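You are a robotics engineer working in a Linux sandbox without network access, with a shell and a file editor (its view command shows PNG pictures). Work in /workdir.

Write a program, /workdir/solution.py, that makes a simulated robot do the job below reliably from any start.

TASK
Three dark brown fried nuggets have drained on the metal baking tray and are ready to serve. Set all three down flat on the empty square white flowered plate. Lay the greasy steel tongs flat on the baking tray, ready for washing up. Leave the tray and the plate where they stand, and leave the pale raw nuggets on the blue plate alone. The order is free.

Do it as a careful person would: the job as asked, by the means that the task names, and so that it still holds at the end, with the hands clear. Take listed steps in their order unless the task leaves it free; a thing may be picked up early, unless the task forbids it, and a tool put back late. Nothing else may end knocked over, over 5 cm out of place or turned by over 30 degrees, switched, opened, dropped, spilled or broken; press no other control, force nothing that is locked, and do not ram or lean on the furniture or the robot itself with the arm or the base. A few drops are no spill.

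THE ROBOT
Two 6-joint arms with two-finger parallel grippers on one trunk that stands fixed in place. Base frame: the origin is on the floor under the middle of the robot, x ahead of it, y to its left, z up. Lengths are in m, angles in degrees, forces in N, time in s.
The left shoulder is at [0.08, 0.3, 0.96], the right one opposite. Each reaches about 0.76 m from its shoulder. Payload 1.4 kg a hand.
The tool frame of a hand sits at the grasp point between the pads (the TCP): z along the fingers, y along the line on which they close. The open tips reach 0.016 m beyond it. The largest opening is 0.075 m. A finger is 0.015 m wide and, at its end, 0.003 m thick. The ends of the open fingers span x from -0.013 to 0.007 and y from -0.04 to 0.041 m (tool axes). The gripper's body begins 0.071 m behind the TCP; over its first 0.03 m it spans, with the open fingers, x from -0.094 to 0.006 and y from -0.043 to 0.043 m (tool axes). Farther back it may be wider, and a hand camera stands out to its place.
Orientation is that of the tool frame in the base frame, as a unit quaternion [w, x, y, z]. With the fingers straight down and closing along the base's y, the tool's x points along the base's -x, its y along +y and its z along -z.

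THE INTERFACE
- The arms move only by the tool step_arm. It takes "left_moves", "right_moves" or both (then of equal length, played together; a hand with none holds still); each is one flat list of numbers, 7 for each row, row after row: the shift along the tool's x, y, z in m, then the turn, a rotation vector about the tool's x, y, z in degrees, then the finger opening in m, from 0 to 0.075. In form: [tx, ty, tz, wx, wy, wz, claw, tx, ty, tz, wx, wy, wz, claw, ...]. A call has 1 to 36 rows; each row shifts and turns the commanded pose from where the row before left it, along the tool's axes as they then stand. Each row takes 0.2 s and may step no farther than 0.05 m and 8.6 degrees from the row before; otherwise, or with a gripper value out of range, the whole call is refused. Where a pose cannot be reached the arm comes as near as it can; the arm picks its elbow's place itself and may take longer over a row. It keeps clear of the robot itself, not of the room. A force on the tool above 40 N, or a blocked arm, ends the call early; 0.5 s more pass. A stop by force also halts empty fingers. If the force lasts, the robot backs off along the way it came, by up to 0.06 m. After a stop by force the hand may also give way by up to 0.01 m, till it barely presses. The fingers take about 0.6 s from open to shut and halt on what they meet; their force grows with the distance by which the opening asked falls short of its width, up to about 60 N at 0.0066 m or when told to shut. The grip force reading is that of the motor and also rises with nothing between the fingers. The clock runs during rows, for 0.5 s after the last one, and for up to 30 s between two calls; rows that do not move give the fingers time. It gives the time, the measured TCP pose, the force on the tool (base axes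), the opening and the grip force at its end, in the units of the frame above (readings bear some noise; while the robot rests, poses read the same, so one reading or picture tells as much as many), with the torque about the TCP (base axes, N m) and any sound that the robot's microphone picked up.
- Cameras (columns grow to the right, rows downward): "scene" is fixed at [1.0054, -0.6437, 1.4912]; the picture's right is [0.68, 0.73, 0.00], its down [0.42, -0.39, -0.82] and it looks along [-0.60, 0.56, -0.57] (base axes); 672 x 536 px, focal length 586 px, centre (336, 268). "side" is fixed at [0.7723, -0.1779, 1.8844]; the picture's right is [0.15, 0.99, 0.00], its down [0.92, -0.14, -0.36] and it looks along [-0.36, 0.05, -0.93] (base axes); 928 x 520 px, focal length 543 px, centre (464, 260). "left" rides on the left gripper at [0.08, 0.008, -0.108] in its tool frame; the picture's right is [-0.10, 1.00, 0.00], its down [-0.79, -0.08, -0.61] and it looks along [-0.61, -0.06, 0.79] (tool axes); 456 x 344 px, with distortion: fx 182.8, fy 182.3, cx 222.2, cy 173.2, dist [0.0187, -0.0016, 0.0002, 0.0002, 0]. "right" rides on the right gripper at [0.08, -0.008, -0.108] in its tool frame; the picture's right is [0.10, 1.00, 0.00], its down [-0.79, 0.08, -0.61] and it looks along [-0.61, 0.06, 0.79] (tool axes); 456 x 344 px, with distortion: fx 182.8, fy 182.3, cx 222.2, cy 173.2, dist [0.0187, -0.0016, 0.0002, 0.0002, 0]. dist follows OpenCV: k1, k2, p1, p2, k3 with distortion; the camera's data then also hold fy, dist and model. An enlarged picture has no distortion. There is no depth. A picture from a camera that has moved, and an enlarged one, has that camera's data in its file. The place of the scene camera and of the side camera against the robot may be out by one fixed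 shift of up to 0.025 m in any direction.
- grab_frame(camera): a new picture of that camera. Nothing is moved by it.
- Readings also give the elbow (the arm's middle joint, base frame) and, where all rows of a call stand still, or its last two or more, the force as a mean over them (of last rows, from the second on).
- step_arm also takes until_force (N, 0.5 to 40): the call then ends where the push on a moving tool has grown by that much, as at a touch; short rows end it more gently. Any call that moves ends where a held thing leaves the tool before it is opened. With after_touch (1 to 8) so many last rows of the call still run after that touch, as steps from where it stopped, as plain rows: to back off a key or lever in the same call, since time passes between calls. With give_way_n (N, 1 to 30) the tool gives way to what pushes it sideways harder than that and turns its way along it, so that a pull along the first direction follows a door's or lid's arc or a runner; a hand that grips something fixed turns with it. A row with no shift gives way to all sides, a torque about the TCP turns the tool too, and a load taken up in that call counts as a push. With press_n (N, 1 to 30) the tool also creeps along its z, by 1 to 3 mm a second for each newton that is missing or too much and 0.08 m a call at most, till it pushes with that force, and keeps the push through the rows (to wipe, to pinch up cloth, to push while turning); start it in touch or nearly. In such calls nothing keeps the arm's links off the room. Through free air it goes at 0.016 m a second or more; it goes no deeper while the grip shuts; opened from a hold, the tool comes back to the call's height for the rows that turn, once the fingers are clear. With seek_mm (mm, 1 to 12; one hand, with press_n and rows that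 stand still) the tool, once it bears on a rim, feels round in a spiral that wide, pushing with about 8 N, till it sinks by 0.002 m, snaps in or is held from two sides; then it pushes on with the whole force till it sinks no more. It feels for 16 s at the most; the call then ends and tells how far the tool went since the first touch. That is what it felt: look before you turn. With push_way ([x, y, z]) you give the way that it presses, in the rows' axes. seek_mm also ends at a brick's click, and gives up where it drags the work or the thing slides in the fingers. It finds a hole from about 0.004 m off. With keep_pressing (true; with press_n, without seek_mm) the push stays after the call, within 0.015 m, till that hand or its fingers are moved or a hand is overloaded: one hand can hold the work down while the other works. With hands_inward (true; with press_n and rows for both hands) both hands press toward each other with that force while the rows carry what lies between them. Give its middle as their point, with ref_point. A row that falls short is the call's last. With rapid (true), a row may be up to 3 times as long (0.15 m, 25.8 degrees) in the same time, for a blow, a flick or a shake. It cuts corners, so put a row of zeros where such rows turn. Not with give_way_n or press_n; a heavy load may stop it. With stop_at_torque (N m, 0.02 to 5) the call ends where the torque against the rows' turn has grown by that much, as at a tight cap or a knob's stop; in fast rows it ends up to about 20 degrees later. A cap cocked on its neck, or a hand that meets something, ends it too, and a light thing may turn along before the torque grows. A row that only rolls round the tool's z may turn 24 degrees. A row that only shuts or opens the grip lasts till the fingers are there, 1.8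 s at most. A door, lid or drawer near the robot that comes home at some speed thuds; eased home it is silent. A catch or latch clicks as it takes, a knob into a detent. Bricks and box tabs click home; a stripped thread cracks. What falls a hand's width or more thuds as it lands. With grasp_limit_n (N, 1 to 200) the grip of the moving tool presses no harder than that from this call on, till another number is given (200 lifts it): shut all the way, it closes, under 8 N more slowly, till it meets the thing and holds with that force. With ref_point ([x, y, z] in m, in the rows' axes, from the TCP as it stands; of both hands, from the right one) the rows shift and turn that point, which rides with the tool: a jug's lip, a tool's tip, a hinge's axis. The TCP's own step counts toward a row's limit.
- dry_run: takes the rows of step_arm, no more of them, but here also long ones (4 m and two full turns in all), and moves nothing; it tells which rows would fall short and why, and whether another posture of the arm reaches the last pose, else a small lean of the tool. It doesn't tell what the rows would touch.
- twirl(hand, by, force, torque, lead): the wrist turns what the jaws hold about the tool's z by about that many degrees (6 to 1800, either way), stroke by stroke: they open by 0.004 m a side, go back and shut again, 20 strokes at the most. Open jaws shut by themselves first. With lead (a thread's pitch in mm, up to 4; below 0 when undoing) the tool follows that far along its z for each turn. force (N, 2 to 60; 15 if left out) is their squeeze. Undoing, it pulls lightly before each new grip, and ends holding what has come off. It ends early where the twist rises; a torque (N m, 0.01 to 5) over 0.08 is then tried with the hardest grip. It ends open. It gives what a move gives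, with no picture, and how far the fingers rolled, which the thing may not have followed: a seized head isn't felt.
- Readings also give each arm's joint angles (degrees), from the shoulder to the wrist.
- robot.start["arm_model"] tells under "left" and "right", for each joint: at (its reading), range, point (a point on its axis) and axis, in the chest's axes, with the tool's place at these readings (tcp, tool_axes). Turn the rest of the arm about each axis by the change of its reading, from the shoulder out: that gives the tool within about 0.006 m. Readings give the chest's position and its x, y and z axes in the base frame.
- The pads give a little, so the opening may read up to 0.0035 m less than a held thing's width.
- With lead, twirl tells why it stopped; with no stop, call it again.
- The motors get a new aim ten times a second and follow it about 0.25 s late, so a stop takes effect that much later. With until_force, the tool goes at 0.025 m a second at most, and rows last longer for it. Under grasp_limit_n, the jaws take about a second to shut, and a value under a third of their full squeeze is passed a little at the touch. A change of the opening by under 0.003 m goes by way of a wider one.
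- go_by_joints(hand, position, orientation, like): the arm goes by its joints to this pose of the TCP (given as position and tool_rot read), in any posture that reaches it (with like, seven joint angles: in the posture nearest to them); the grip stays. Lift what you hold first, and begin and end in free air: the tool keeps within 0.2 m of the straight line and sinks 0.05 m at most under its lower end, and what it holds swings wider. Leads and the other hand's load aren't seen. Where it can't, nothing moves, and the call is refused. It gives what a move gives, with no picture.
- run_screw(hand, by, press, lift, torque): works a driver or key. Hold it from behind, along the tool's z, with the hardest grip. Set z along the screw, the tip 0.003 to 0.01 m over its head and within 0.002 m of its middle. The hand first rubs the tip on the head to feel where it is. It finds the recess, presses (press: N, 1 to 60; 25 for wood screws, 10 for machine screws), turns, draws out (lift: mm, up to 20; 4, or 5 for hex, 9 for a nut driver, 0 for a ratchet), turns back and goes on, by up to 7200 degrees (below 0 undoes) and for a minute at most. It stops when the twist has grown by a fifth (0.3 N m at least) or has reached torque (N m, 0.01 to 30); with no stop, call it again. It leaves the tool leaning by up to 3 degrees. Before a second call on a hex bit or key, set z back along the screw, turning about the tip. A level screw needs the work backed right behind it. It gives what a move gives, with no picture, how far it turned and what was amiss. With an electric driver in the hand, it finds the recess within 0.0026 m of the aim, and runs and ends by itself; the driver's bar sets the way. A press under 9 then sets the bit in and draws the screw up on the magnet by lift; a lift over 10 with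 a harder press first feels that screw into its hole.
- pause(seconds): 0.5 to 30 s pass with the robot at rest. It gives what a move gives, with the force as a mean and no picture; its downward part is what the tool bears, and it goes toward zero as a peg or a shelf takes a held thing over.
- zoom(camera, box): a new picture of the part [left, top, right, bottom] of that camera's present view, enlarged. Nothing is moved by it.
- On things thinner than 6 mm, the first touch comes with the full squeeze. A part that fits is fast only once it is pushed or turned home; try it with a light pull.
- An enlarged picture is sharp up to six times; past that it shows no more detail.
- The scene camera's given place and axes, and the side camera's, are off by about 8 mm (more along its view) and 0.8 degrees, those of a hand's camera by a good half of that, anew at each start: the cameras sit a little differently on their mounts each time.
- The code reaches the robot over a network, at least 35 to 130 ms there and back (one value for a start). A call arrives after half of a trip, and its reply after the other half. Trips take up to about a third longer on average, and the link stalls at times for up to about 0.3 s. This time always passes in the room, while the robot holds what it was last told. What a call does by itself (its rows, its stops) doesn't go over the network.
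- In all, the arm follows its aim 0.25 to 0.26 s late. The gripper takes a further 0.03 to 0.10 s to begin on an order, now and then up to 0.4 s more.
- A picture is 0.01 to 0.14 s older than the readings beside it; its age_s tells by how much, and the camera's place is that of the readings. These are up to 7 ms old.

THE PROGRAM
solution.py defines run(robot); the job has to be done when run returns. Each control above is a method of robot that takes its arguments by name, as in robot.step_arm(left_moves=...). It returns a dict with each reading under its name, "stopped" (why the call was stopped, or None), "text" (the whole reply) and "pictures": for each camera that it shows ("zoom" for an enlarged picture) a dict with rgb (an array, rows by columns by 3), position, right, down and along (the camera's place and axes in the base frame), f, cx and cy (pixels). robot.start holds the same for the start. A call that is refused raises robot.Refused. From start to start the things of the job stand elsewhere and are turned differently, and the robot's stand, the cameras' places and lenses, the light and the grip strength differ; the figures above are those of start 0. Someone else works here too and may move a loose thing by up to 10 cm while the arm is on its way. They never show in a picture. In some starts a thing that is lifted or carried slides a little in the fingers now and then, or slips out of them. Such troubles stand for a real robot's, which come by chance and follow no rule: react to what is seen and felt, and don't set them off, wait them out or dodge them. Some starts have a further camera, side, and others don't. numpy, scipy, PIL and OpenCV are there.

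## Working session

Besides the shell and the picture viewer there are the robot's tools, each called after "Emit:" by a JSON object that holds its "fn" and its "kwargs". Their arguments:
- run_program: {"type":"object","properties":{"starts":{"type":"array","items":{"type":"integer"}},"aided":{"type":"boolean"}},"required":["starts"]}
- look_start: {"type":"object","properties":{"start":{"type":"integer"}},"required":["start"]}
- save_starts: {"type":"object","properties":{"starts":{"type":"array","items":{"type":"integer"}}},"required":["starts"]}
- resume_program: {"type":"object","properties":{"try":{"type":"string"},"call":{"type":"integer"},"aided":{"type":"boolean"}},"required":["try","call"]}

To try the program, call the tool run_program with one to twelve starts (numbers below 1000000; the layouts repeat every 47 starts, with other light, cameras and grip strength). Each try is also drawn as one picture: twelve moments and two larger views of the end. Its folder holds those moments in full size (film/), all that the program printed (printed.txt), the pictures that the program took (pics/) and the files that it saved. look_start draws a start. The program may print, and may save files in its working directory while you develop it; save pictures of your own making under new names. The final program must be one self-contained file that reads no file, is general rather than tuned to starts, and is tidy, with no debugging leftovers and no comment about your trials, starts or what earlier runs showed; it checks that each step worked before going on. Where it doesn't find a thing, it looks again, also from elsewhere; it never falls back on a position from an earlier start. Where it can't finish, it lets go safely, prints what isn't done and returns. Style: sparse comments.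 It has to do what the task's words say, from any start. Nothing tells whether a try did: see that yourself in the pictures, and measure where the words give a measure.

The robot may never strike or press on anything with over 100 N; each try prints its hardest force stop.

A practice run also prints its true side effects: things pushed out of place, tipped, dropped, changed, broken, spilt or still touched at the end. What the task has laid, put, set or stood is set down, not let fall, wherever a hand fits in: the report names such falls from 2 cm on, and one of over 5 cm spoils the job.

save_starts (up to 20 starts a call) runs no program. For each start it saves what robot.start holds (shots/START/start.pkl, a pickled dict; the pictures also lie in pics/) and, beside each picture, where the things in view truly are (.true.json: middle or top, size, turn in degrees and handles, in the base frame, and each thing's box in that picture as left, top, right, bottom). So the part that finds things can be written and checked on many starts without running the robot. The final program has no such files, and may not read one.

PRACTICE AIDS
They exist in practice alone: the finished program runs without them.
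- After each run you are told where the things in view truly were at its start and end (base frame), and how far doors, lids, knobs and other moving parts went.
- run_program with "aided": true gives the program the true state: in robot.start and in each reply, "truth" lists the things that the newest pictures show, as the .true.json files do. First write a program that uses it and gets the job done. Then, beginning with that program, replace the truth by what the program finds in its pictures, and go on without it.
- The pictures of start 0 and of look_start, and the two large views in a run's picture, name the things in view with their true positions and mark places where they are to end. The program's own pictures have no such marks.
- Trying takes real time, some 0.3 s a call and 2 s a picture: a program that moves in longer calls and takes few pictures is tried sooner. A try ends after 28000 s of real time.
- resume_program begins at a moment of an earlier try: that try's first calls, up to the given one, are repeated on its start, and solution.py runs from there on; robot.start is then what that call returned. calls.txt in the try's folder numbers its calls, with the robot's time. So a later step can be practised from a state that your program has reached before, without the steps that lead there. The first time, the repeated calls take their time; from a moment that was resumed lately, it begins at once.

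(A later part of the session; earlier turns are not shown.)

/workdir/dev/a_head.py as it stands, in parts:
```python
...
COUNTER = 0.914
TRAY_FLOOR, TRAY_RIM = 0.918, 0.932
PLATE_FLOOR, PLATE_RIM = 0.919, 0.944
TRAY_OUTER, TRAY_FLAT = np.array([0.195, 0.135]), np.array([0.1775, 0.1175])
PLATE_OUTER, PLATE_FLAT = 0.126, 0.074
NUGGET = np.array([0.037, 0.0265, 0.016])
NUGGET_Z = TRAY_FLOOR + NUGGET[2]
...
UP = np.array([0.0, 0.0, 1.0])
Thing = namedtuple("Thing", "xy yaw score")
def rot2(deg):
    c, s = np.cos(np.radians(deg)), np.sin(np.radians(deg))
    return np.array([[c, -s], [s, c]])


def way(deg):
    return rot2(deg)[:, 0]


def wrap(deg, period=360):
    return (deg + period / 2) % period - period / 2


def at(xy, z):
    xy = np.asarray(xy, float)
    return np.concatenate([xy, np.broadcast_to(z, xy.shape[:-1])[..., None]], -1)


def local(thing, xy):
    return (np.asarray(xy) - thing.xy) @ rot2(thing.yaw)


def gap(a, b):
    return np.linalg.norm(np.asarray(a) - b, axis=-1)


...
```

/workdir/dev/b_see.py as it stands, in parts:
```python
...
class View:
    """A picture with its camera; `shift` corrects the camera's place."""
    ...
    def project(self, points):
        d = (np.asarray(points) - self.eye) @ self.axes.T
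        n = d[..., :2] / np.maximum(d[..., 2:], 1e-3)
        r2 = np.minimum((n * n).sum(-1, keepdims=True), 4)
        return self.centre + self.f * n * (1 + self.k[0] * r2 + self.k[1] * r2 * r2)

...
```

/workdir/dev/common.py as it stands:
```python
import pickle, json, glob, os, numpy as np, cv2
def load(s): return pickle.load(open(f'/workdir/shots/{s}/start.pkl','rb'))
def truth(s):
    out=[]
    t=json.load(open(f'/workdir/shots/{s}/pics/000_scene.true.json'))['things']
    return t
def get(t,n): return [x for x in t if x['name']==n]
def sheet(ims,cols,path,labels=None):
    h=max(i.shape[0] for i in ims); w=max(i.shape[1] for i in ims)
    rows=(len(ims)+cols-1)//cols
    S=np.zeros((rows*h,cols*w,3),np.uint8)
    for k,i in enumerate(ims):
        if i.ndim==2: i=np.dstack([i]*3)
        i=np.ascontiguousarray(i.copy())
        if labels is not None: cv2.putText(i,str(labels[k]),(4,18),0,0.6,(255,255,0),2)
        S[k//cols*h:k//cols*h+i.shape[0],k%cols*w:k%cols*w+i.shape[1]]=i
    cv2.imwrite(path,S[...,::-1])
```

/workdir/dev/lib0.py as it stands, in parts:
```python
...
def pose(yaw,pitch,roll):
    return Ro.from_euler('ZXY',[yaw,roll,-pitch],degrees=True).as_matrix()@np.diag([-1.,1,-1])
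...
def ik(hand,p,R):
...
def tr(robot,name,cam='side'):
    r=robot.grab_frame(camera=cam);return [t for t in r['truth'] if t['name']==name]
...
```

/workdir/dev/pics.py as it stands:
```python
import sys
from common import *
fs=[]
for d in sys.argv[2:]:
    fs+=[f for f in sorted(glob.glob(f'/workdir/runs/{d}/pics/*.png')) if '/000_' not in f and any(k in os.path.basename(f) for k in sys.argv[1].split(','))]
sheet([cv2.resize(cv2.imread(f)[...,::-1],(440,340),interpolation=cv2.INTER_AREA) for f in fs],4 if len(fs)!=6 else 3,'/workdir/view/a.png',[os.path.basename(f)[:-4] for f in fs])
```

```bash
cd /workdir/dev; python3 -c "
from common import *
ims=[cv2.resize(load(s)['pictures']['scene']['rgb'],(400,320),interpolation=cv2.INTER_AREA) for s in (2,7,23,24,27,28,29,32,38,40,42,45,46,35,10,21)]
sheet(ims,4,'../view/a.png',(2,7,23,24,27,28,29,32,38,40,42,45,46,35,10,21))
for s in range(47):
    S=load(s);T=truth(s);t=get(T,'tongs')[0];tr=get(T,'baking tray')[0];pl=get(T,'square flowered plate')[0]
    print(s,'cam',S['pictures']['scene']['position'].round(2),'L',np.round(S['left_position'],2),'R',np.round(S['right_position'],2),'tray',tr['centre'][:2],'pl',pl['centre'][:2],'tg',t['centre'][:2],t['yaw'])
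"
```

```text
0 cam [ 1.01 -0.64  1.49] L [0.31 0.3  1.03] R [ 0.24 -0.46  1.03] tray [0.5, -0.08] pl [0.488, -0.424] tg [0.67, 0.15] 23.0
1 cam [0.93 0.31 1.72] L [0.4  0.3  0.88] R [ 0.31 -0.3   0.88] tray [0.6, 0.02] pl [0.605, -0.26] tg [0.681, 0.227] 167.0
2 cam [0.66 0.52 1.66] L [0.31 0.3  0.89] R [ 0.29 -0.38  0.89] tray [0.55, -0.13] pl [0.555, -0.41] tg [0.565, 0.162] -163.0
3 cam [ 0.08 -0.47  1.76] L [0.31 0.3  0.88] R [ 0.31 -0.3   0.88] tray [0.6, -0.13] pl [0.583, -0.426] tg [0.608, 0.173] 171.0
4 cam [ 0.04 -0.41  1.72] L [0.4  0.3  0.89] R [ 0.31 -0.3   0.88] tray [0.6, -0.08] pl [0.578, -0.417] tg [0.66, 0.178] -24.0
5 cam [ 0.09 -0.57  1.64] L [0.31 0.3  0.89] R [ 0.31 -0.3   0.88] tray [0.6, -0.08] pl [0.605, -0.36] tg [0.623, 0.19] 177.0
6 cam [1.08 0.46 1.51] L [0.39 0.3  0.89] R [ 0.3  -0.3   0.88] tray [0.6, -0.08] pl [0.605, -0.36] tg [0.736, 0.198] -179.0
7 cam [0.69 0.5  1.71] L [0.4  0.3  0.88] R [ 0.3  -0.3   0.88] tray [0.6, -0.08] pl [0.605, -0.36] tg [0.765, 0.13] 7.0
8 cam [1.08 0.08 1.67] L [0.4  0.3  0.89] R [ 0.3  -0.3   0.88] tray [0.6, -0.08] pl [0.605, -0.36] tg [0.612, 0.183] 7.0
9 cam [ 0.32 -0.59  1.64] L [0.4  0.3  0.89] R [ 0.31 -0.3   0.88] tray [0.6, -0.03] pl [0.605, -0.31] tg [0.692, 0.253] -15.0
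10 cam [0.68 0.62 1.57] L [0.39 0.3  0.89] R [ 0.31 -0.3   0.88] tray [0.6, -0.13] pl [0.588, -0.415] tg [0.726, 0.08] -8.0
11 cam [-0.06 -0.37  1.7 ] L [0.31 0.3  1.03] R [ 0.24 -0.46  1.03] tray [0.5, -0.08] pl [0.505, -0.36] tg [0.643, 0.164] -180.0
12 cam [ 0.2  -0.85  1.83] L [0.31 0.3  0.89] R [ 0.31 -0.3   0.88] tray [0.6, 0.12] pl [0.605, -0.16] tg [0.729, 0.378] 1.0
13 cam [ 0.9  -0.63  1.59] L [0.39 0.3  0.89] R [ 0.3  -0.3   0.88] tray [0.6, -0.08] pl [0.605, -0.36] tg [0.685, 0.203] 163.0
14 cam [0.92 0.53 1.64] L [0.31 0.3  0.88] R [ 0.31 -0.3   0.88] tray [0.6, 0.12] pl [0.575, -0.179] tg [0.645, 0.353] 4.0
15 cam [ 1.05 -0.14  1.78] L [0.4  0.3  0.89] R [ 0.31 -0.3   0.88] tray [0.6, -0.08] pl [0.576, -0.445] tg [0.656, 0.198] 159.0
16 cam [ 0.86 -0.63  1.6 ] L [0.3  0.24 1.03] R [ 0.24 -0.46  1.03] tray [0.5, -0.08] pl [0.476, -0.372] tg [0.622, 0.14] 4.0
17 cam [ 0.27 -0.52  1.68] L [0.4  0.3  0.89] R [ 0.31 -0.3   0.88] tray [0.6, -0.03] pl [0.605, -0.31] tg [0.677, 0.178] -180.0
18 cam [1.01 0.22 1.72] L [0.4  0.3  0.89] R [ 0.31 -0.3   0.88] tray [0.6, -0.08] pl [0.578, -0.399] tg [0.666, 0.193] 168.0
19 cam [ 0.04 -0.56  2.01] L [0.31 0.3  0.89] R [ 0.31 -0.3   0.88] tray [0.6, 0.12] pl [0.605, -0.16] tg [0.701, 0.378] -156.0
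20 cam [ 0.96 -0.51  1.65] L [0.4  0.3  0.89] R [ 0.31 -0.3   0.89] tray [0.6, -0.08] pl [0.605, -0.36] tg [0.676, 0.229] 8.0
21 cam [ 0.78 -0.72  1.52] L [0.4  0.3  0.88] R [ 0.31 -0.3   0.88] tray [0.6, -0.03] pl [0.589, -0.309] tg [0.763, 0.185] -179.0
22 cam [ 0.93 -0.6   1.5 ] L [0.4  0.3  0.89] R [ 0.31 -0.3   0.88] tray [0.6, 0.02] pl [0.571, -0.273] tg [0.687, 0.289] -11.0
23 cam [ 1.   -0.58  1.45] L [0.4  0.3  0.89] R [ 0.31 -0.3   0.88] tray [0.6, 0.02] pl [0.605, -0.26] tg [0.687, 0.205] 1.0
24 cam [0.97 0.69 1.5 ] L [0.31 0.3  0.89] R [ 0.31 -0.3   0.88] tray [0.6, 0.12] pl [0.574, -0.19] tg [0.672, 0.351] 26.0
25 cam [ 0.85 -0.52  1.65] L [0.4  0.3  0.89] R [ 0.31 -0.3   0.88] tray [0.6, 0.02] pl [0.605, -0.26] tg [0.701, 0.329] -9.0
26 cam [ 0.83 -0.4   1.73] L [0.4  0.3  0.89] R [ 0.31 -0.3   0.88] tray [0.6, 0.02] pl [0.605, -0.26] tg [0.681, 0.249] -164.0
27 cam [0.77 0.45 1.67] L [0.31 0.3  1.03] R [ 0.24 -0.46  1.03] tray [0.5, -0.08] pl [0.476, -0.419] tg [0.659, 0.2] 17.0
28 cam [0.49 0.44 1.72] L [0.4  0.3  0.89] R [ 0.31 -0.3   0.88] tray [0.6, 0.02] pl [0.573, -0.29] tg [0.595, 0.253] -173.0
29 cam [ 0.82 -0.64  1.6 ] L [0.4  0.3  0.89] R [ 0.31 -0.3   0.88] tray [0.6, 0.02] pl [0.577, -0.29] tg [0.686, 0.351] 0.0
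30 cam [0.94 0.63 1.93] L [0.31 0.3  1.03] R [ 0.24 -0.46  1.03] tray [0.5, -0.08] pl [0.49, -0.359] tg [0.605, 0.229] 4.0
31 cam [ 0.15 -0.42  1.72] L [0.4  0.3  0.88] R [ 0.3  -0.3   0.88] tray [0.6, -0.03] pl [0.57, -0.338] tg [0.649, 0.143] 178.0
32 cam [ 0.99 -0.73  1.53] L [0.4  0.3  0.89] R [ 0.31 -0.3   0.88] tray [0.65, -0.13] pl [0.628, -0.419] tg [0.691, 0.178] 168.0
33 cam [0.3  0.59 1.65] L [0.4  0.3  0.89] R [ 0.31 -0.3   0.88] tray [0.6, 0.02] pl [0.605, -0.26] tg [0.702, 0.332] -7.0
34 cam [ 0.48 -0.73  1.59] L [0.4  0.3  0.88] R [ 0.31 -0.3   0.88] tray [0.6, -0.08] pl [0.605, -0.36] tg [0.611, 0.194] 7.0
35 cam [0.5  0.59 1.62] L [0.39 0.3  0.89] R [ 0.31 -0.3   0.88] tray [0.6, -0.13] pl [0.605, -0.41] tg [0.778, 0.173] 179.0
36 cam [0.72 0.58 1.59] L [0.31 0.3  1.03] R [ 0.24 -0.46  1.03] tray [0.5, -0.08] pl [0.505, -0.36] tg [0.658, 0.213] -5.0
37 cam [0.84 0.36 1.74] L [0.4  0.3  0.88] R [ 0.3  -0.3   0.88] tray [0.6, -0.08] pl [0.605, -0.36] tg [0.692, 0.136] -16.0
38 cam [0.91 0.49 1.67] L [0.4  0.3  0.88] R [ 0.31 -0.3   0.88] tray [0.65, -0.13] pl [0.655, -0.41] tg [0.766, 0.139] 24.0
39 cam [ 1.07 -0.02  1.72] L [0.4  0.3  0.88] R [ 0.4  -0.3   0.88] tray [0.65, 0.07] pl [0.655, -0.21] tg [0.677, 0.306] 18.0
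40 cam [ 1.04 -0.57  1.73] L [0.4  0.3  0.88] R [ 0.31 -0.3   0.88] tray [0.6, -0.18] pl [0.605, -0.46] tg [0.793, 0.063] -175.0
41 cam [ 0.19 -0.54  1.73] L [0.4  0.3  0.89] R [ 0.3  -0.3   0.88] tray [0.6, -0.08] pl [0.583, -0.408] tg [0.569, 0.182] 40.0
42 cam [ 0.11 -0.62  2.08] L [0.4  0.3  0.88] R [ 0.31 -0.3   0.88] tray [0.65, -0.13] pl [0.655, -0.41] tg [0.804, 0.079] -7.0
43 cam [ 0.96 -0.4   1.65] L [0.4  0.3  0.88] R [ 0.3  -0.3   0.88] tray [0.6, -0.03] pl [0.605, -0.31] tg [0.642, 0.193] -178.0
44 cam [-0.03 -0.4   1.72] L [0.31 0.3  1.03] R [ 0.24 -0.46  1.03] tray [0.5, -0.08] pl [0.48, -0.363] tg [0.666, 0.145] -8.0
45 cam [ 0.58 -0.75  1.49] L [0.4  0.3  0.89] R [ 0.31 -0.3   0.88] tray [0.6, -0.03] pl [0.571, -0.321] tg [0.601, 0.197] -158.0
46 cam [0.32 0.46 1.71] L [0.4  0.3  0.88] R [ 0.31 -0.3   0.88] tray [0.6, 0.02] pl [0.605, -0.26] tg [0.629, 0.271] 14.0
```

View /workdir/view/a.png

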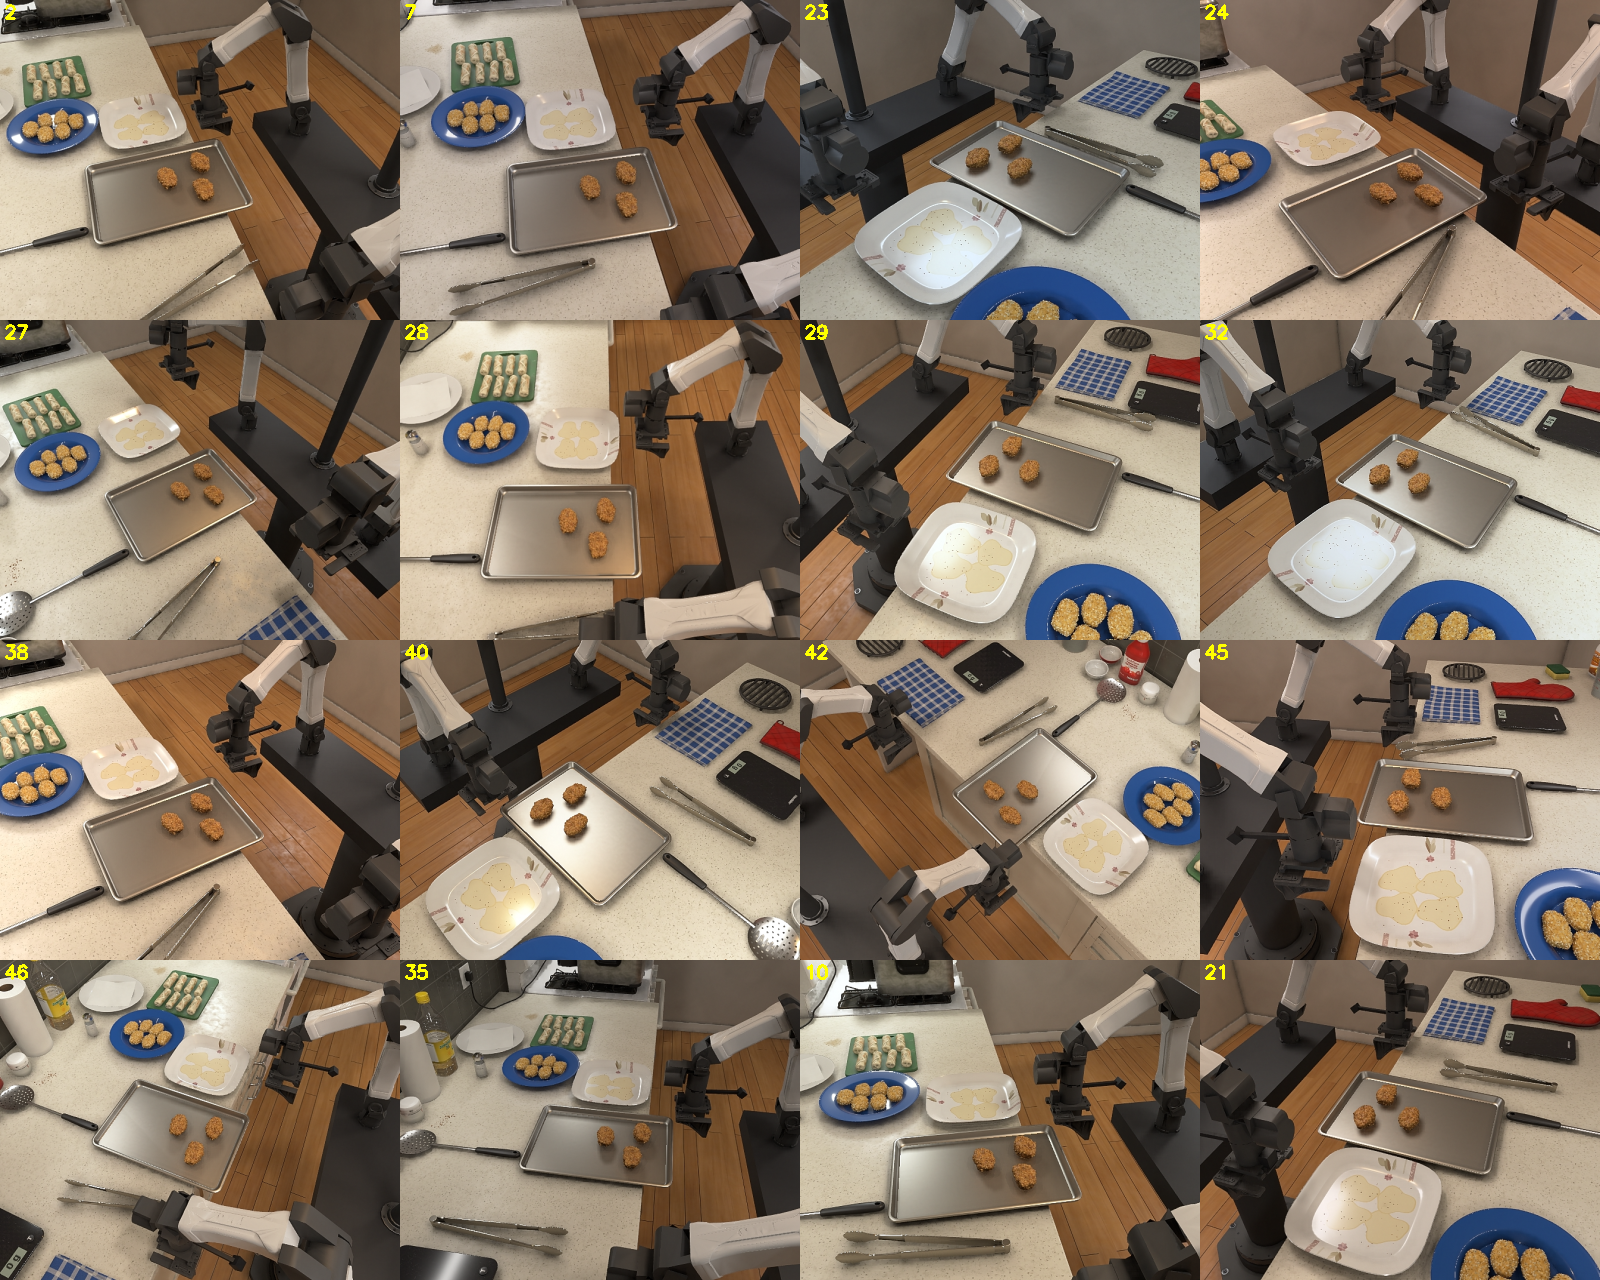

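```bash
cd /workdir/dev; python3 pics.py left 008_start7 008_start21 007_start1 007_start9; cat ../runs/008_start7/printed.txt | cut -c1-220 | head -40
```

```text
hinge near True pitch 49
 t 1.5 cmd [0.3675 0.2976 1.02  ] err mm [-1.3 -1.2 -4.5] deg [ 0.   1.  -0.2] F [-0.2, -0.6, -2.9] w 0.0751 0.0 None []
 t 4.0 cmd [0.6523 0.1162 0.978 ] err mm [0.1 0.7 4. ] deg [ 0.  -0.1 -0.1] F [-2.7, 1.3, -1.5] w 0.0751 0.1 None []
 t 5.0 cmd [0.6523 0.1162 0.94  ] err mm [ 0.7 -0.3 -3.2] deg [ 0.1  0.4 -0.1] F [11.6, -4.2, 0.6] w 0.0751 0.0 None []
 t 6.1 cmd [0.6523 0.1162 0.937 ] err mm [ 0.9  0.4 -1.3] deg [0.2 0.2 0. ] F [8.7, -3.7, 4.2] w 0.0751 0.0 None []
 t 7.0 cmd [0.6523 0.1162 0.934 ] err mm [1.  0.8 1.6] deg [ 0.2 -0.   0.1] F [7.2, -3.4, 4.1] w 0.0751 0.1 None []
 t 8.0 cmd [0.6523 0.1162 0.931 ] err mm [0.9 0.7 4.4] deg [ 0.2 -0.2  0.1] F [7.2, -3.1, 4.2] w 0.0751 0.0 None []
 t 9.0 cmd [0.6523 0.1162 0.928 ] err mm [1.  1.1 7.1] deg [ 0.1 -0.4  0.2] F [6.1, -3.8, 4.1] w 0.0751 0.1 None []
 t 9.9 cmd [0.6523 0.1162 0.925 ] err mm [0.9 0.8 9.9] deg [ 0.2 -0.9  0.4] F [6.4, -3.2, 5.4] w 0.0751 0.1 None []
 t 10.9 cmd [0.6523 0.1162 0.922 ] err mm [ 1.5  0.9 12.5] deg [ 0.4 -1.   0.6] F [6.4, -3.7, 5.8] w 0.0751 0.0 None []
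 t 11.9 cmd [0.6523 0.1162 0.919 ] err mm [ 1.3  1.5 15.1] deg [ 0.5 -1.3  0.7] F [6.1, -3.3, 7.2] w 0.0751 0.0 None []
 t 12.8 cmd [0.6523 0.1162 0.916 ] err mm [ 1.3  1.5 17.9] deg [ 0.7 -1.4  0.8] F [5.7, -3.6, 6.2] w 0.0751 0.1 None []
 t 13.6 cmd [0.6523 0.1162 0.936 ] err mm [-2.1  0.8  5.4] deg [ 0.5 -0.5  0.3] F [-11.7, 5.0, -3.0] w 0.0751 0.1 None []
uf t 14.8 cmd [0.6523 0.1162 0.911 ] err mm [-2.4  0.2 27. ] deg [0.6 0.  0.1] F [-5.6, 3.0, -2.4] w 0.0751 0.2 stopped in row 3 (left hand): the force on the tool changed by as much as was asked; the commanded pose now 
 t 15.5 cmd [0.6499 0.1164 0.942 ] err mm [ 1.6 -0.6  6.9] deg [-0.4 -0.6 -0.1] F [-6.7, 2.6, -1.5] w 0.0751 0.1 None []
 t 17.4 cmd [0.6499 0.1164 0.942 ] err mm [ 1.6 -0.8  7. ] deg [-0.4 -0.6 -0.1] F [-3.2, 0.9, 0.0] w 0.0141 59.6 None []
{'centre': [0.766, 0.129, 0.928], 'yaw': 3.0, 'tilt': 2, 'foot_top_z': [0.91, 0.946]}
 t 18.7 cmd [0.6499 0.1164 0.954 ] err mm [-1.9  0.8 -0.3] deg [-0.1  0.7 -0.2] F [-9.9, 4.3, -3.6] w 0.0141 59.1 None []
{'centre': [0.762, 0.131, 0.93], 'yaw': 3.0, 'tilt': 1, 'foot_top_z': [0.914, 0.946]}
 t 20.0 cmd [0.6499 0.1164 0.966 ] err mm [-4.6  1.6 -6.8] deg [ 0.3  1.9 -0.3] F [-8.2, 2.9, -3.8] w 0.0141 59.0 None []
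{'centre': [0.758, 0.132, 0.933], 'yaw': 3.0, 'tilt': 1, 'foot_top_z': [0.914, 0.952]}
 t 21.4 cmd [0.6499 0.1164 0.978 ] err mm [-4.1  0.5 -5.8] deg [ 0.1  2.3 -0.5] F [2.1, -1.1, -1.2] w 0.0141 59.0 None []
{'centre': [0.758, 0.13, 0.944], 'yaw': 2.0, 'tilt': 2, 'foot_top_z': [0.924, 0.965]}
 t 22.8 cmd [0.6499 0.1164 0.99  ] err mm [ -4.    0.2 -15.8] deg [ 0.4  3.3 -0.4] F [-7.2, 2.5, -3.8] w 0.0141 59.0 None []
{'centre': [0.758, 0.13, 0.946], 'yaw': 3.0, 'tilt': 2, 'foot_top_z': [0.925, 0.967]}
{'centre': [0.758, 0.13, 0.946], 'yaw': 3.0, 'tilt': 2, 'foot_top_z': [0.925, 0.967]}
{'centre': [0.758, 0.13, 0.946], 'yaw': 3.0, 'tilt': 2, 'foot_top_z': [0.925, 0.967]}
 t 34.0 cmd [0.5699 0.0564 0.99  ] err mm [ -4.6   1.4 -17.9] deg [ 0.7  4.  -0.9] F [9.5, -6.3, 2.1] w 0.0141 59.2 None []
{'centre': [0.678, 0.073, 0.941], 'yaw': 2.0, 'tilt': 3, 'foot_top_z': [0.918, 0.965]}
```

View /workdir/view/a.png

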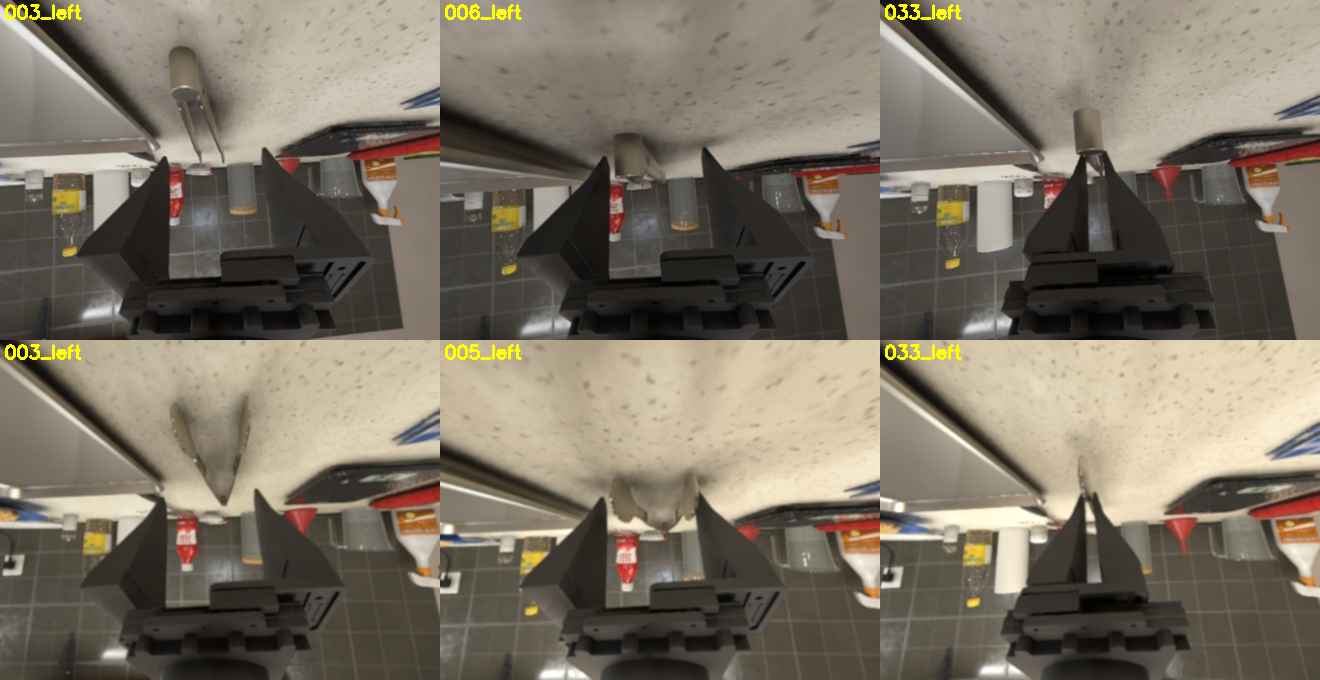

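```bash
cd /workdir/dev; cat > c_move.py <<'EOF'


# ---------------------------------------------------------------- moving

SIDE = {"left": 1, "right": -1}
OPEN = 0.075


class Setback(Exception):
    """A step did not work; the caller looks again and retries."""


def base_of(hand):
    return np.array([0.06, 0.3 * SIDE[hand]])


def bearing(vector):
    return np.degrees(np.arctan2(vector[..., 1], vector[..., 0]))


def orient(angles):
    """Tool axes for (heading, pitch, roll). Pitch leans the fingers toward the heading, lowering the camera."""
    angles = np.asarray(angles, float)
    turn = Rotation.from_euler("ZXY", (angles[..., [0, 2, 1]] * [1, 1, -1]).reshape(-1, 3), degrees=True)
    return turn.as_matrix().reshape(angles.shape + (3,)) * [-1, 1, -1]


def angles_of(axes):
    return Rotation.from_matrix(axes * [-1, 1, -1]).as_euler("ZXY", degrees=True)[[0, 2, 1]] * [1, -1, 1]


def slack(hand, position, axes):
    """Margin to the arm's reach and its wrist's stops, from closed-form kinematics (m; a degree counts 2 mm)."""
    x, z = axes[..., 0], axes[..., 2]
    wrist = position - 0.044 * x - 0.1663 * z - at(base_of(hand), 0.96)
    radius = np.linalg.norm(wrist[..., :2], axis=-1)
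    out = at(wrist[..., :2] / radius[..., None], 0.0)
    lean = np.arctan2((z * out).sum(-1), -z[..., 2])
    r, h = radius - 0.02 - 0.074 * np.sin(lean), wrist[..., 2] + 0.074 * np.cos(lean)
    span, upper, fore = np.hypot(r, h), 0.264, 0.2522
    forearm = np.arctan2(r, h) + np.arccos(np.clip((fore ** 2 + span ** 2 - upper ** 2) / (2 * fore * span), -1, 1))
    bend = np.degrees(np.pi - forearm - lean) - 13.76
    level = -np.cos(lean)[..., None] * out - np.sin(lean)[..., None] * UP
    twist = np.degrees(np.arctan2((x * np.cross(z, level)).sum(-1), (x * level).sum(-1)))
    return np.min([0.513 - span, span - 0.17, (87 - abs(bend)) * 0.002, (116 - abs(twist)) * 0.002], 0)


def leaned(hand, position, axes):
    """The axes, leaned outward just as far as the arm needs to get there."""
    pivot = at(way(bearing(position[:2] - base_of(hand)) - 90), 0.0)
    options = Rotation.from_rotvec(np.outer(np.arange(0, 50, 0.5), pivot), degrees=True).as_matrix() @ axes
    margin = slack(hand, position, options)
    return options[np.minimum(margin, 0).argmax()]


class Arm:
    """One arm: its commanded pose (aim) and its latest readings."""

    def __init__(self, robot, hand):
        self.robot, self.hand, self.claw = robot, hand, OPEN
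        self.lens_shift = np.zeros(3)
        self.read(robot.start)
        self.aim, self.aim_axes = self.position, self.axes

    def read(self, reply):
        self.position = np.array(reply[self.hand + "_position"], float)
        self.axes = Rotation.from_quat(np.roll(reply[self.hand + "_tool_rot"], -1)).as_matrix()
        self.width = reply[self.hand + "_grip_width"]

    def play(self, rows, **options):
        for start in range(0, len(rows), 36):
            moves = [float(v) for v in np.ravel(rows[start:start + 36])]
            reply = self.robot.step_arm(**{self.hand + "_moves": moves}, **options)
            self.read(reply)
            if reply["stopped"] or any("out of reach" in key for key in reply):
                self.aim, self.aim_axes = self.position, self.axes
                return False
        return True

    def rows_to(self, position, axes):
        turn = Rotation.from_matrix(self.aim_axes.T @ axes).as_rotvec(degrees=True)
        count = int(max(gap(position, self.aim) / 0.048, np.linalg.norm(turn) / 8.4)) + 1
        shift, rows = (position - self.aim) / count, []
        for _ in range(count):
            rows.append([*self.aim_axes.T @ shift, *turn / count, self.claw])
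            self.aim = self.aim + shift
            self.aim_axes = self.aim_axes @ Rotation.from_rotvec(turn / count, degrees=True).as_matrix()
        return rows

    def glide(self, position, angles=None, step=0.03):
        """Move the aim along a straight line, easing in and out."""
        start, first = self.aim, angles_of(self.aim_axes)
        last = first if angles is None else np.asarray(angles, float)
        count = int(max(gap(position, start) / step, abs(last - first).max() / 6)) + 2
        rows = []
        for t in np.arange(1, count + 1) / count:
            s = t - 0.6 * np.sin(2 * np.pi * t) / (2 * np.pi)
            point = start + (position - start) * s
            rows += self.rows_to(point, leaned(self.hand, point, orient(first + (last - first) * s)))
        return self.play(rows)

    def settle(self, position, angles, tolerance=0.002, tries=4):
        """Trim the aim until the readings show the pose, since the joints sag and stick."""
        for _ in range(tries):
            error, tilt = position - self.position, angles - angles_of(self.axes)
            if np.linalg.norm(error) < tolerance and abs(tilt).max() < 1.2:
                break
            self.glide(position + np.clip(self.aim + error - position, -0.03, 0.03),
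                       angles + np.clip(angles_of(self.aim_axes) + tilt - angles, -7, 7), 0.01)
        return gap(position, self.position)

    def go(self, position, angles, tolerance=0.003, step=0.03):
        self.glide(position, angles, step)
        if self.settle(position, angles, tolerance) > 0.02:
            raise Setback(f"the {self.hand} hand did not get to where it was sent")

    def grip(self, opening, seconds=0.4, **options):
        self.claw = float(np.clip(opening, 0, OPEN))
        self.play([[0, 0, 0, 0, 0, 0, self.claw]] * round(seconds / 0.2), **options)

    def rise(self, height):
        if self.position[2] < height - 0.01:
            self.glide(at(self.aim[:2], height))

    def park(self):
        """Draw the hand up and aside, out of the cameras' way."""
        side = SIDE[self.hand]
        spot = at(base_of(self.hand) + 0.27 * way(50 * side), 1.02)
        if gap(spot, self.position) > 0.03:
            if self.position[2] < COUNTER - 0.01:
                self.glide(self.aim + [-0.03, 0, 0.005])
            self.rise(1.01)
            self.claw = OPEN
            self.glide(spot, (50 * side, 8, 0), 0.04)
EOF
cat > d_plan.py <<'EOF'


# ---------------------------------------------------------------- planning

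HOVER, CARRY = 0.048, 0.042
CLUTTER = 0.936
Scene = namedtuple("Scene", "tray plate nuggets")
Plan = namedtuple("Plan", "cost hand thing pick pick_angles spot place place_angles")


def tray_margin(tray, xy):
    return (TRAY_FLAT - abs(local(tray, xy))).min(-1)


def plate_radius(plate, xy):
    return (abs(local(plate, xy)) ** 3.6).sum(-1) ** (1 / 3.6)


def floor_height(scene, xy, pad=0.0):
    """Height of counter, tray or plate; `pad` widens their rims."""
    margin, radius = tray_margin(scene.tray, xy), plate_radius(scene.plate, xy)
    tray = np.interp(margin, [-0.022 - pad, -0.018 - pad, pad - 0.012, pad], [0, TRAY_RIM, TRAY_RIM, TRAY_FLOOR])
    plate = np.interp(radius, [0.088 - pad, PLATE_OUTER - pad, PLATE_OUTER + pad, 0.13 + pad],
                      [PLATE_FLOOR, PLATE_RIM, PLATE_RIM, 0])
    return np.maximum(np.maximum(tray, plate), COUNTER)


def hand_points(opening):
    """Corners of the fingers and of the camera in the tool frame."""
    finger = [(0.007, 0.003, 0.016), (-0.007, 0.003, 0.016), (0.007, 0.009, -0.008), (-0.027, 0.009, -0.01),
              (-0.047, 0.016, -0.035), (-0.07, 0.019, -0.045), (-0.095, 0.015, -0.055), (0.007, 0.016, -0.035)]
    lens = [(x, y, z) for x, z in ((0.092, -0.106), (0.105, -0.125)) for y in (-0.028, 0, 0.028)]
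    return np.array([(x, side * (opening / 2 + y), z) for x, y, z in finger for side in (-1, 1)] + lens)


def crowding(scene, nuggets, position, axes, opening):
    """Cost of a hand pose for coming close to rims, nuggets and the low things on the counter."""
    corners = hand_points(opening)
    reach = np.linalg.norm(corners * [1, 0, 1], axis=1)
    points = position[..., None, :] + corners @ np.swapaxes(axes, -1, -2)
    xy, z = points[..., :2], points[..., 2]
    off_dishes = (tray_margin(scene.tray, xy) < 0) & (plate_radius(scene.plate, xy) > PLATE_OUTER)
    ground = np.maximum(floor_height(scene, xy, 0.008), CLUTTER * (off_dishes & (reach > 0.05)))
    short = np.maximum(ground + np.interp(reach, [0.02, 0.06, 0.14], [-0.006, 0.008, 0.016]) - z, 0)
    for nugget in nuggets:
        aside = (np.linalg.norm(local(nugget, xy) / NUGGET[:2], axis=-1) - 1) * 0.03
        above = z - NUGGET_Z - NUGGET[2] - 0.08 * reach
        short = np.maximum(short, np.minimum(0.014 + 0.05 * reach - aside, -above))
    return (short.max(-1) / 0.006) ** 2


def strain(hand, position, axes):
    """Cost of a pose and of the hover above it for lying near the arm's limits."""
    margin = np.minimum(slack(hand, position, axes), slack(hand, position + (HOVER + 0.006) * UP, axes))
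    return np.where(margin > 0, np.maximum(1 - margin / 0.012, 0) ** 2, np.inf)


def choices(*axes):
    return np.array(list(itertools.product(*axes)), float)


def nugget_tcp(scene, xy, angles):
    """The TCP that holds a nugget lying at xy, with the lower fingertip just off the floor."""
    axes = orient(angles)
    lift = 0.003 + 0.033 * abs(axes[..., 2, 1])
    height = floor_height(scene, xy) + NUGGET[2] + lift
    return at(xy, 0.0) + height[..., None] * UP - at(axes[..., :2, 2] * (lift / -axes[..., 2, 2])[..., None], 0.0)


def nugget_grasps(scene, hand, nugget):
    """Angles, TCPs and costs of the best grasps across a nugget's short side."""
    options = choices((-180, 0, 180), np.arange(-40, 41, 8), np.arange(-20, 45, 4), np.arange(-20, 21, 4))
    skew, angles = options[:, 1], np.c_[nugget.yaw + options[:, 0] + options[:, 1], options[:, 2:]]
    tcp, axes = nugget_tcp(scene, nugget.xy, angles), orient(angles)
    cost = (skew / 20) ** 2 + (angles[:, 2] / 12) ** 2 + ((angles[:, 1] - 10) / 28) ** 2
    cost = np.where(abs(angles[:, 0]) < 170, cost + strain(hand, tcp, axes), np.inf)
    keep = np.flatnonzero(np.isfinite(cost))
    others = [n for n in scene.nuggets if n is not nugget]
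    cost = cost[keep] + crowding(scene, others, tcp[keep], axes[keep], OPEN)
    return angles[keep], tcp[keep], cost


def plan_nugget(scene, hand, nugget, spots, spot_cost):
    """The cheapest grasp and set-down; spot_cost takes a spot's index and the nugget's final yaws."""
    angles, tcp, cost = nugget_grasps(scene, hand, nugget)
    order = np.argsort(cost)
    order = order[np.unique(angles[order, 1:], axis=0, return_index=True)[1]]
    others = [n for n in scene.nuggets if n is not nugget]
    best = None
    for i, spot in enumerate(spots if len(order) else []):
        grasp, heading = choices(order, np.arange(-120, 121, 10)).T
        grasp = grasp.astype(int)
        final = np.c_[heading, angles[grasp, 1:]]
        place, axes = nugget_tcp(scene, spot, final), orient(final)
        turn = heading - angles[grasp, 0]
        total = cost[grasp] + strain(hand, place, axes) + spot_cost(i, nugget.yaw + turn) + (turn / 130) ** 2
        top = np.argsort(total)[:300]
        total = total[top] + crowding(scene, others, place[top], axes[top], 0.066)
        k = top[total.argmin()]
        if total.min() < (best.cost if best else 40):
            best = Plan(total.min(), hand, nugget, tcp[grasp[k]], angles[grasp[k]], spot, place[k], final[k])
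    return best


def served(scene, nugget):
    """On the plate's flat middle and not on top of another nugget."""
    alone = all(gap(n.xy, nugget.xy) > 0.042 for n in scene.nuggets if n is not nugget)
    return alone and abs(local(scene.plate, nugget.xy)).max() < PLATE_FLAT - 0.008


def plate_spots(scene, nugget):
    """Spots on the plate that leave room for the nuggets still to come, far ones first."""
    offsets = choices(*[np.arange(-0.055, 0.056, 0.011)] * 2)
    spots = scene.plate.xy + offsets @ rot2(scene.plate.yaw).T
    distance = gap(spots, base_of("right"))

    def squeeze(a, b):
        return (np.maximum(0.086 - gap(a, b), 0) / 0.008) ** 2

    others = [n for n in scene.nuggets if n is not nugget]
    cost = ((abs(offsets) / 0.046) ** 4).sum(1) + (np.maximum(distance - 0.6, 0) / 0.02) ** 2
    cost = cost + sum(squeeze(spots, n.xy) for n in others)
    extra = squeeze(spots[:, None], spots) + cost
    to_come = sum(not served(scene, n) for n in others)
    if to_come == 1:
        cost = cost + extra.min(1)
    elif to_come > 1:
        cost = cost + (extra[:, :, None] + extra[:, None, :] + (extra - cost)).min((1, 2))
    cost = cost - to_come * distance / 0.05
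    order = np.argsort(cost)[:12]
    return spots[order], cost[order] - cost.min()


def plan_serving(scene, nugget):
    spots, costs = plate_spots(scene, nugget)
    plans = [plan_nugget(scene, hand, nugget, spots, lambda i, yaws: costs[i]) for hand in SIDE]
    return min(filter(None, plans), key=lambda plan: plan.cost, default=None)


def plan_relay(scene, nugget):
    """Lay an awkward nugget down again on the tray, where the hand nearer to the plate takes it easily."""
    base = min(map(base_of, SIDE), key=lambda b: gap(b, scene.plate.xy))
    spots = scene.tray.xy + choices(np.arange(-0.11, 0.06, 0.02), np.arange(-0.06, 0.061, 0.02)) @ rot2(scene.tray.yaw).T
    costs = (np.maximum(gap(spots, base) - 0.54, 0) / 0.04) ** 2
    costs += sum((np.maximum(0.095 - gap(spots, n.xy), 0) / 0.01) ** 2 for n in scene.nuggets if n is not nugget)
    order = np.argsort(costs)[:12]

    def spot_cost(i, yaws):
        return costs[order[i]] + (wrap(yaws - bearing(spots[order[i]] - base), 180) / 45) ** 2

    plans = [plan_nugget(scene, hand, nugget, spots[order], spot_cost) for hand in SIDE]
    return min(filter(None, plans), key=lambda plan: plan.cost, default=None)
EOF
cat > ev3.py <<'EOF'
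import sys,time,os
os.environ['OMP_NUM_THREADS']=os.environ['OPENBLAS_NUM_THREADS']='1'
from common import *
exec(''.join(open(f).read() for f in ('a_head.py','b_see.py','c_move.py','d_plan.py')))
np.set_printoptions(precision=3,suppress=True,linewidth=170)
def th(t): return Thing(np.array(t['centre'][:2]),wrap(t['yaw'],180) if 'tongs' not in t['name'] else t['yaw'],1)
def scene_of(s):
    T=truth(s);return Scene(th(get(T,'baking tray')[0]),th(get(T,'square flowered plate')[0]),[th(t) for t in get(T,'fried chicken nugget')])
if __name__=='__main__':
  seen=set()
  for s in range(47):
    sc=scene_of(s);key=tuple(sc.tray.xy)
    if key in seen and len(sys.argv)<2: continue
    seen.add(key);print('start',s,'tray',sc.tray.xy,'plate',sc.plate.xy)
    for it in range(7):
        todo=sorted([n for n in sc.nuggets if not served(sc,n)],key=lambda n:-gap(n.xy,base_of('right')))
        if not todo:break
        t0=time.time()
        ps=[plan_serving(sc,n) for n in todo]
        k=int(np.argmin([p.cost if p else 99 for p in ps]));p=ps[k];kind='serve'
        if p is None or p.cost>8:
            q=plan_relay(sc,todo[k])
            if q and (p is None or q.cost+3<p.cost): p=q;kind='relay'
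        if p is None: print('  NONE');break
        print('  ',kind,p.hand,p.thing.xy,'costs',[round(x.cost,1) if x else None for x in ps],'%.1f'%p.cost,'skew %.0f'%wrap(p.pick_angles[0]-p.thing.yaw,180),p.pick_angles,'->',p.spot-(sc.plate.xy if kind=='serve' else sc.tray.xy),p.place_angles[0],'%.1fs'%(time.time()-t0))
        sc=sc._replace(nuggets=[n for n in sc.nuggets if n is not p.thing]+[Thing(p.spot,wrap(p.thing.yaw+p.place_angles[0]-p.pick_angles[0],180),1)])
EOF
python3 - <<'EOF'
import sys;sys.argv=['x']
from ev3 import *
import lib0
rng=np.random.default_rng(0);bad=0
for i in range(2000):
    p=rng.uniform([.25,-.5,.92],[.75,.2,1.15]);a=rng.uniform([-120,-20,-20],[120,50,20])
    assert np.allclose(orient(a),lib0.pose(*a)) and np.allclose(angles_of(orient(a)),a)
    L,q=lib0.ik('right',p,orient(a));m=min(.513-L,L-.17,(87-abs(q[3]))*.002,(116-abs(q[5]))*.002)
    if L<.516 and abs(m-slack('right',p,orient(a)))>1e-6:bad+=1
print('bad',bad)
EOF
python3 ev3.py
```

```text
bad 0
start 0 tray [ 0.5  -0.08] plate [ 0.488 -0.424]
   serve right [ 0.49 -0.1 ] costs [np.float64(0.7), np.float64(0.7), np.float64(0.7)] 0.7 skew 0 [90. 24. -4.] -> [ 0.043 -0.035] 20.0 4.1s
   serve right [ 0.41 -0.03] costs [np.float64(0.3), np.float64(0.3)] 0.3 skew 0 [90. 16. -4.] -> [0.013 0.044] 50.0 2.9s
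   serve right [ 0.39 -0.13] costs [np.float64(0.2)] 0.2 skew 0 [90. 12. -4.] -> [-0.045 -0.02 ] 60.0 1.2s
start 1 tray [0.6  0.02] plate [ 0.605 -0.26 ]
   serve right [ 0.49 -0.03] costs [np.float64(4.6), np.float64(2.5), np.float64(1.9)] 1.9 skew 0 [90. 40. -4.] -> [0.033 0.044] 20.0 2.6s
   serve right [0.51 0.07] costs [np.float64(4.6), np.float64(2.4)] 2.4 skew -8 [82. 44. -8.] -> [ 0.022 -0.044] 50.0 1.5s
   serve right [0.59 0.  ] costs [np.float64(4.5)] 4.5 skew -8 [ 82.  40. -20.] -> [-0.044  0.011] 80.0 0.8s
start 2 tray [ 0.55 -0.13] plate [ 0.555 -0.41 ]
   serve right [ 0.46 -0.08] costs [np.float64(1.4), np.float64(1.3), np.float64(1.3)] 1.3 skew 0 [90. 36.  0.] -> [ 0.044 -0.033] 0.0 3.8s
   serve right [ 0.44 -0.18] costs [np.float64(1.1), np.float64(0.7)] 0.7 skew 0 [90. 28.  0.] -> [0.011 0.044] 20.0 2.1s
   serve right [ 0.54 -0.15] costs [np.float64(1.1)] 1.1 skew -8 [82. 28. -8.] -> [-0.044 -0.022] 50.0 0.8s
start 3 tray [ 0.6  -0.13] plate [ 0.583 -0.426]
   serve right [ 0.49 -0.18] costs [np.float64(3.0), np.float64(2.0), np.float64(1.9)] 1.9 skew 0 [90. 40. -4.] -> [ 0.043 -0.024] 0.0 3.0s
   serve right [ 0.51 -0.08] costs [np.float64(2.6), np.float64(1.0)] 1.0 skew -8 [82. 28. -4.] -> [-0.009  0.044] 20.0 1.6s
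   serve right [ 0.59 -0.15] costs [np.float64(2.6)] 2.6 skew -16 [ 74.  36. -12.] -> [-0.045 -0.031] 60.0 0.6s
start 4 tray [ 0.6  -0.08] plate [ 0.578 -0.417]
   serve right [ 0.49 -0.13] costs [np.float64(3.0), np.float64(1.9), np.float64(1.8)] 1.8 skew 0 [90. 40. -4.] -> [ 0.048 -0.027] 0.0 2.7s
   serve right [ 0.51 -0.03] costs [np.float64(2.8), np.float64(1.3)] 1.3 skew 0 [90. 32. -8.] -> [0.005 0.045] 40.0 1.4s
   serve right [ 0.59 -0.1 ] costs [np.float64(2.8)] 2.8 skew -16 [ 74.  40. -12.] -> [-0.041 -0.028] 60.0 0.4s
start 9 tray [ 0.6  -0.03] plate [ 0.605 -0.31 ]
   serve right [ 0.49 -0.08] costs [np.float64(3.6), np.float64(2.1), np.float64(1.9)] 1.9 skew 0 [90. 40. -4.] -> [0.044 0.022] 10.0 2.7s
   serve right [0.51 0.02] costs [np.float64(3.5), np.float64(1.6)] 1.6 skew -8 [82. 40. -4.] -> [-0.011 -0.044] 40.0 1.5s
   serve right [ 0.59 -0.05] costs [np.float64(3.5)] 3.5 skew -8 [ 82.  40. -16.] -> [-0.044  0.033] 70.0 0.4s
start 12 tray [0.6  0.12] plate [ 0.605 -0.16 ]
   serve right [0.49 0.07] costs [None, None, np.float64(2.6)] 2.6 skew -8 [82. 44. -8.] -> [0.044 0.011] 40.0 2.6s
   relay left [0.59 0.1 ] costs [None, None] 3.3 skew 16 [-74.  40.  12.] -> [-0.11 -0.06] -110.0 1.6s
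   serve right [0.49 0.06] costs [None, np.float64(0.9)] 0.9 skew 0 [54. 36.  0.] -> [-0.033  0.044] 50.0 1.9s
   relay left [0.51 0.17] costs [None] 1.6 skew -8 [ 82.  12. -12.] -> [-0.11 -0.06] 40.0 2.0s
   serve right [0.49 0.06] costs [np.float64(0.9)] 0.9 skew 0 [48. 36.  0.] -> [-0.022 -0.044] 50.0 1.2s
start 32 tray [ 0.65 -0.13] plate [ 0.628 -0.419]
   serve right [ 0.54 -0.18] costs [np.float64(5.3), np.float64(3.6), np.float64(3.5)] 3.5 skew 0 [ 90.  40. -16.] -> [0.036 0.042] 20.0 2.1s
   serve right [ 0.56 -0.08] costs [np.float64(5.2), np.float64(2.9)] 2.9 skew -8 [82. 44. -8.] -> [ 0.008 -0.045] 10.0 0.9s
   serve right [ 0.64 -0.15] costs [np.float64(5.0)] 5.0 skew -16 [ 74.  40. -20.] -> [-0.042  0.025] 70.0 0.3s
start 39 tray [0.65 0.07] plate [ 0.655 -0.21 ]
   serve right [0.54 0.02] costs [None, None, np.float64(3.3)] 3.3 skew -8 [82. 44. -8.] -> [0.    0.044] 20.0 1.7s
   relay left [0.64 0.05] costs [None, None] 7.1 skew 24 [-66.  44.  20.] -> [-0.11 -0.06] -100.0 1.2s
   serve right [0.54 0.01] costs [None, np.float64(2.7)] 2.7 skew 0 [56. 40.  0.] -> [-0.055 -0.022] 40.0 1.6s
   relay left [0.56 0.12] costs [None] 4.0 skew 8 [-82.  40.   8.] -> [-0.11 -0.06] -10.0 1.4s
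   serve right [0.54 0.01] costs [np.float64(3.4)] 3.4 skew 0 [-18.  44.  16.] -> [ 0.022 -0.044] -10.0 0.7s
start 40 tray [ 0.6  -0.18] plate [ 0.605 -0.46 ]
   serve right [ 0.49 -0.23] costs [np.float64(3.4), np.float64(2.8), np.float64(2.8)] 2.8 skew 0 [90. 40. -8.] -> [ 0.011 -0.044] 0.0 2.7s
   serve right [ 0.51 -0.13] costs [np.float64(3.3), np.float64(2.6)] 2.6 skew 0 [90. 32. -4.] -> [-0.044  0.022] 30.0 1.7s
   serve right [ 0.59 -0.2 ] costs [np.float64(3.3)] 3.3 skew -8 [ 82.  40. -16.] -> [0.044 0.033] 20.0 0.6s
```

```bash
cd /workdir/dev; cat > t3.py <<'EOF'
import sys;sys.argv=['x']
from ev3 import *
def hand_pieces(width):
    finger = [(x, y, 0.016) for x in (-0.007, 0.007) for y in (0, 0.003)] + [(x, y, -0.062) for x in (-0.07, 0.007) for y in (0, 0.024)]
    body = choices((-0.095, 0.02), (-0.05, 0.05), (-0.058, -0.1))
    return np.array([[(x, side * (width / 2 + y), z) for x, y, z in finger] for side in (-1, 1)] + [body])
ims=[]
class R: pass
for s in (0,1,11,12,20,39):
  for h in ('left','right'):
    r=R();r.start=load(s);a=Arm(r,h);v=View(r.start['pictures'][h])
    P=v.project(a.position+hand_pieces(a.width)@a.axes.T)
    im=cv2.resize(np.clip((v.rgb/255.)**.6*255,0,255).astype(np.uint8),None,fx=2,fy=2)
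    for p in P: cv2.polylines(im,[cv2.convexHull((p*2+.5).astype(np.int32))],True,(0,255,0))
    ims.append(im[220:688,130:780])
sheet(ims,3,'../view/a.png')
EOF
python3 t3.py
```

```text
(no output)
```

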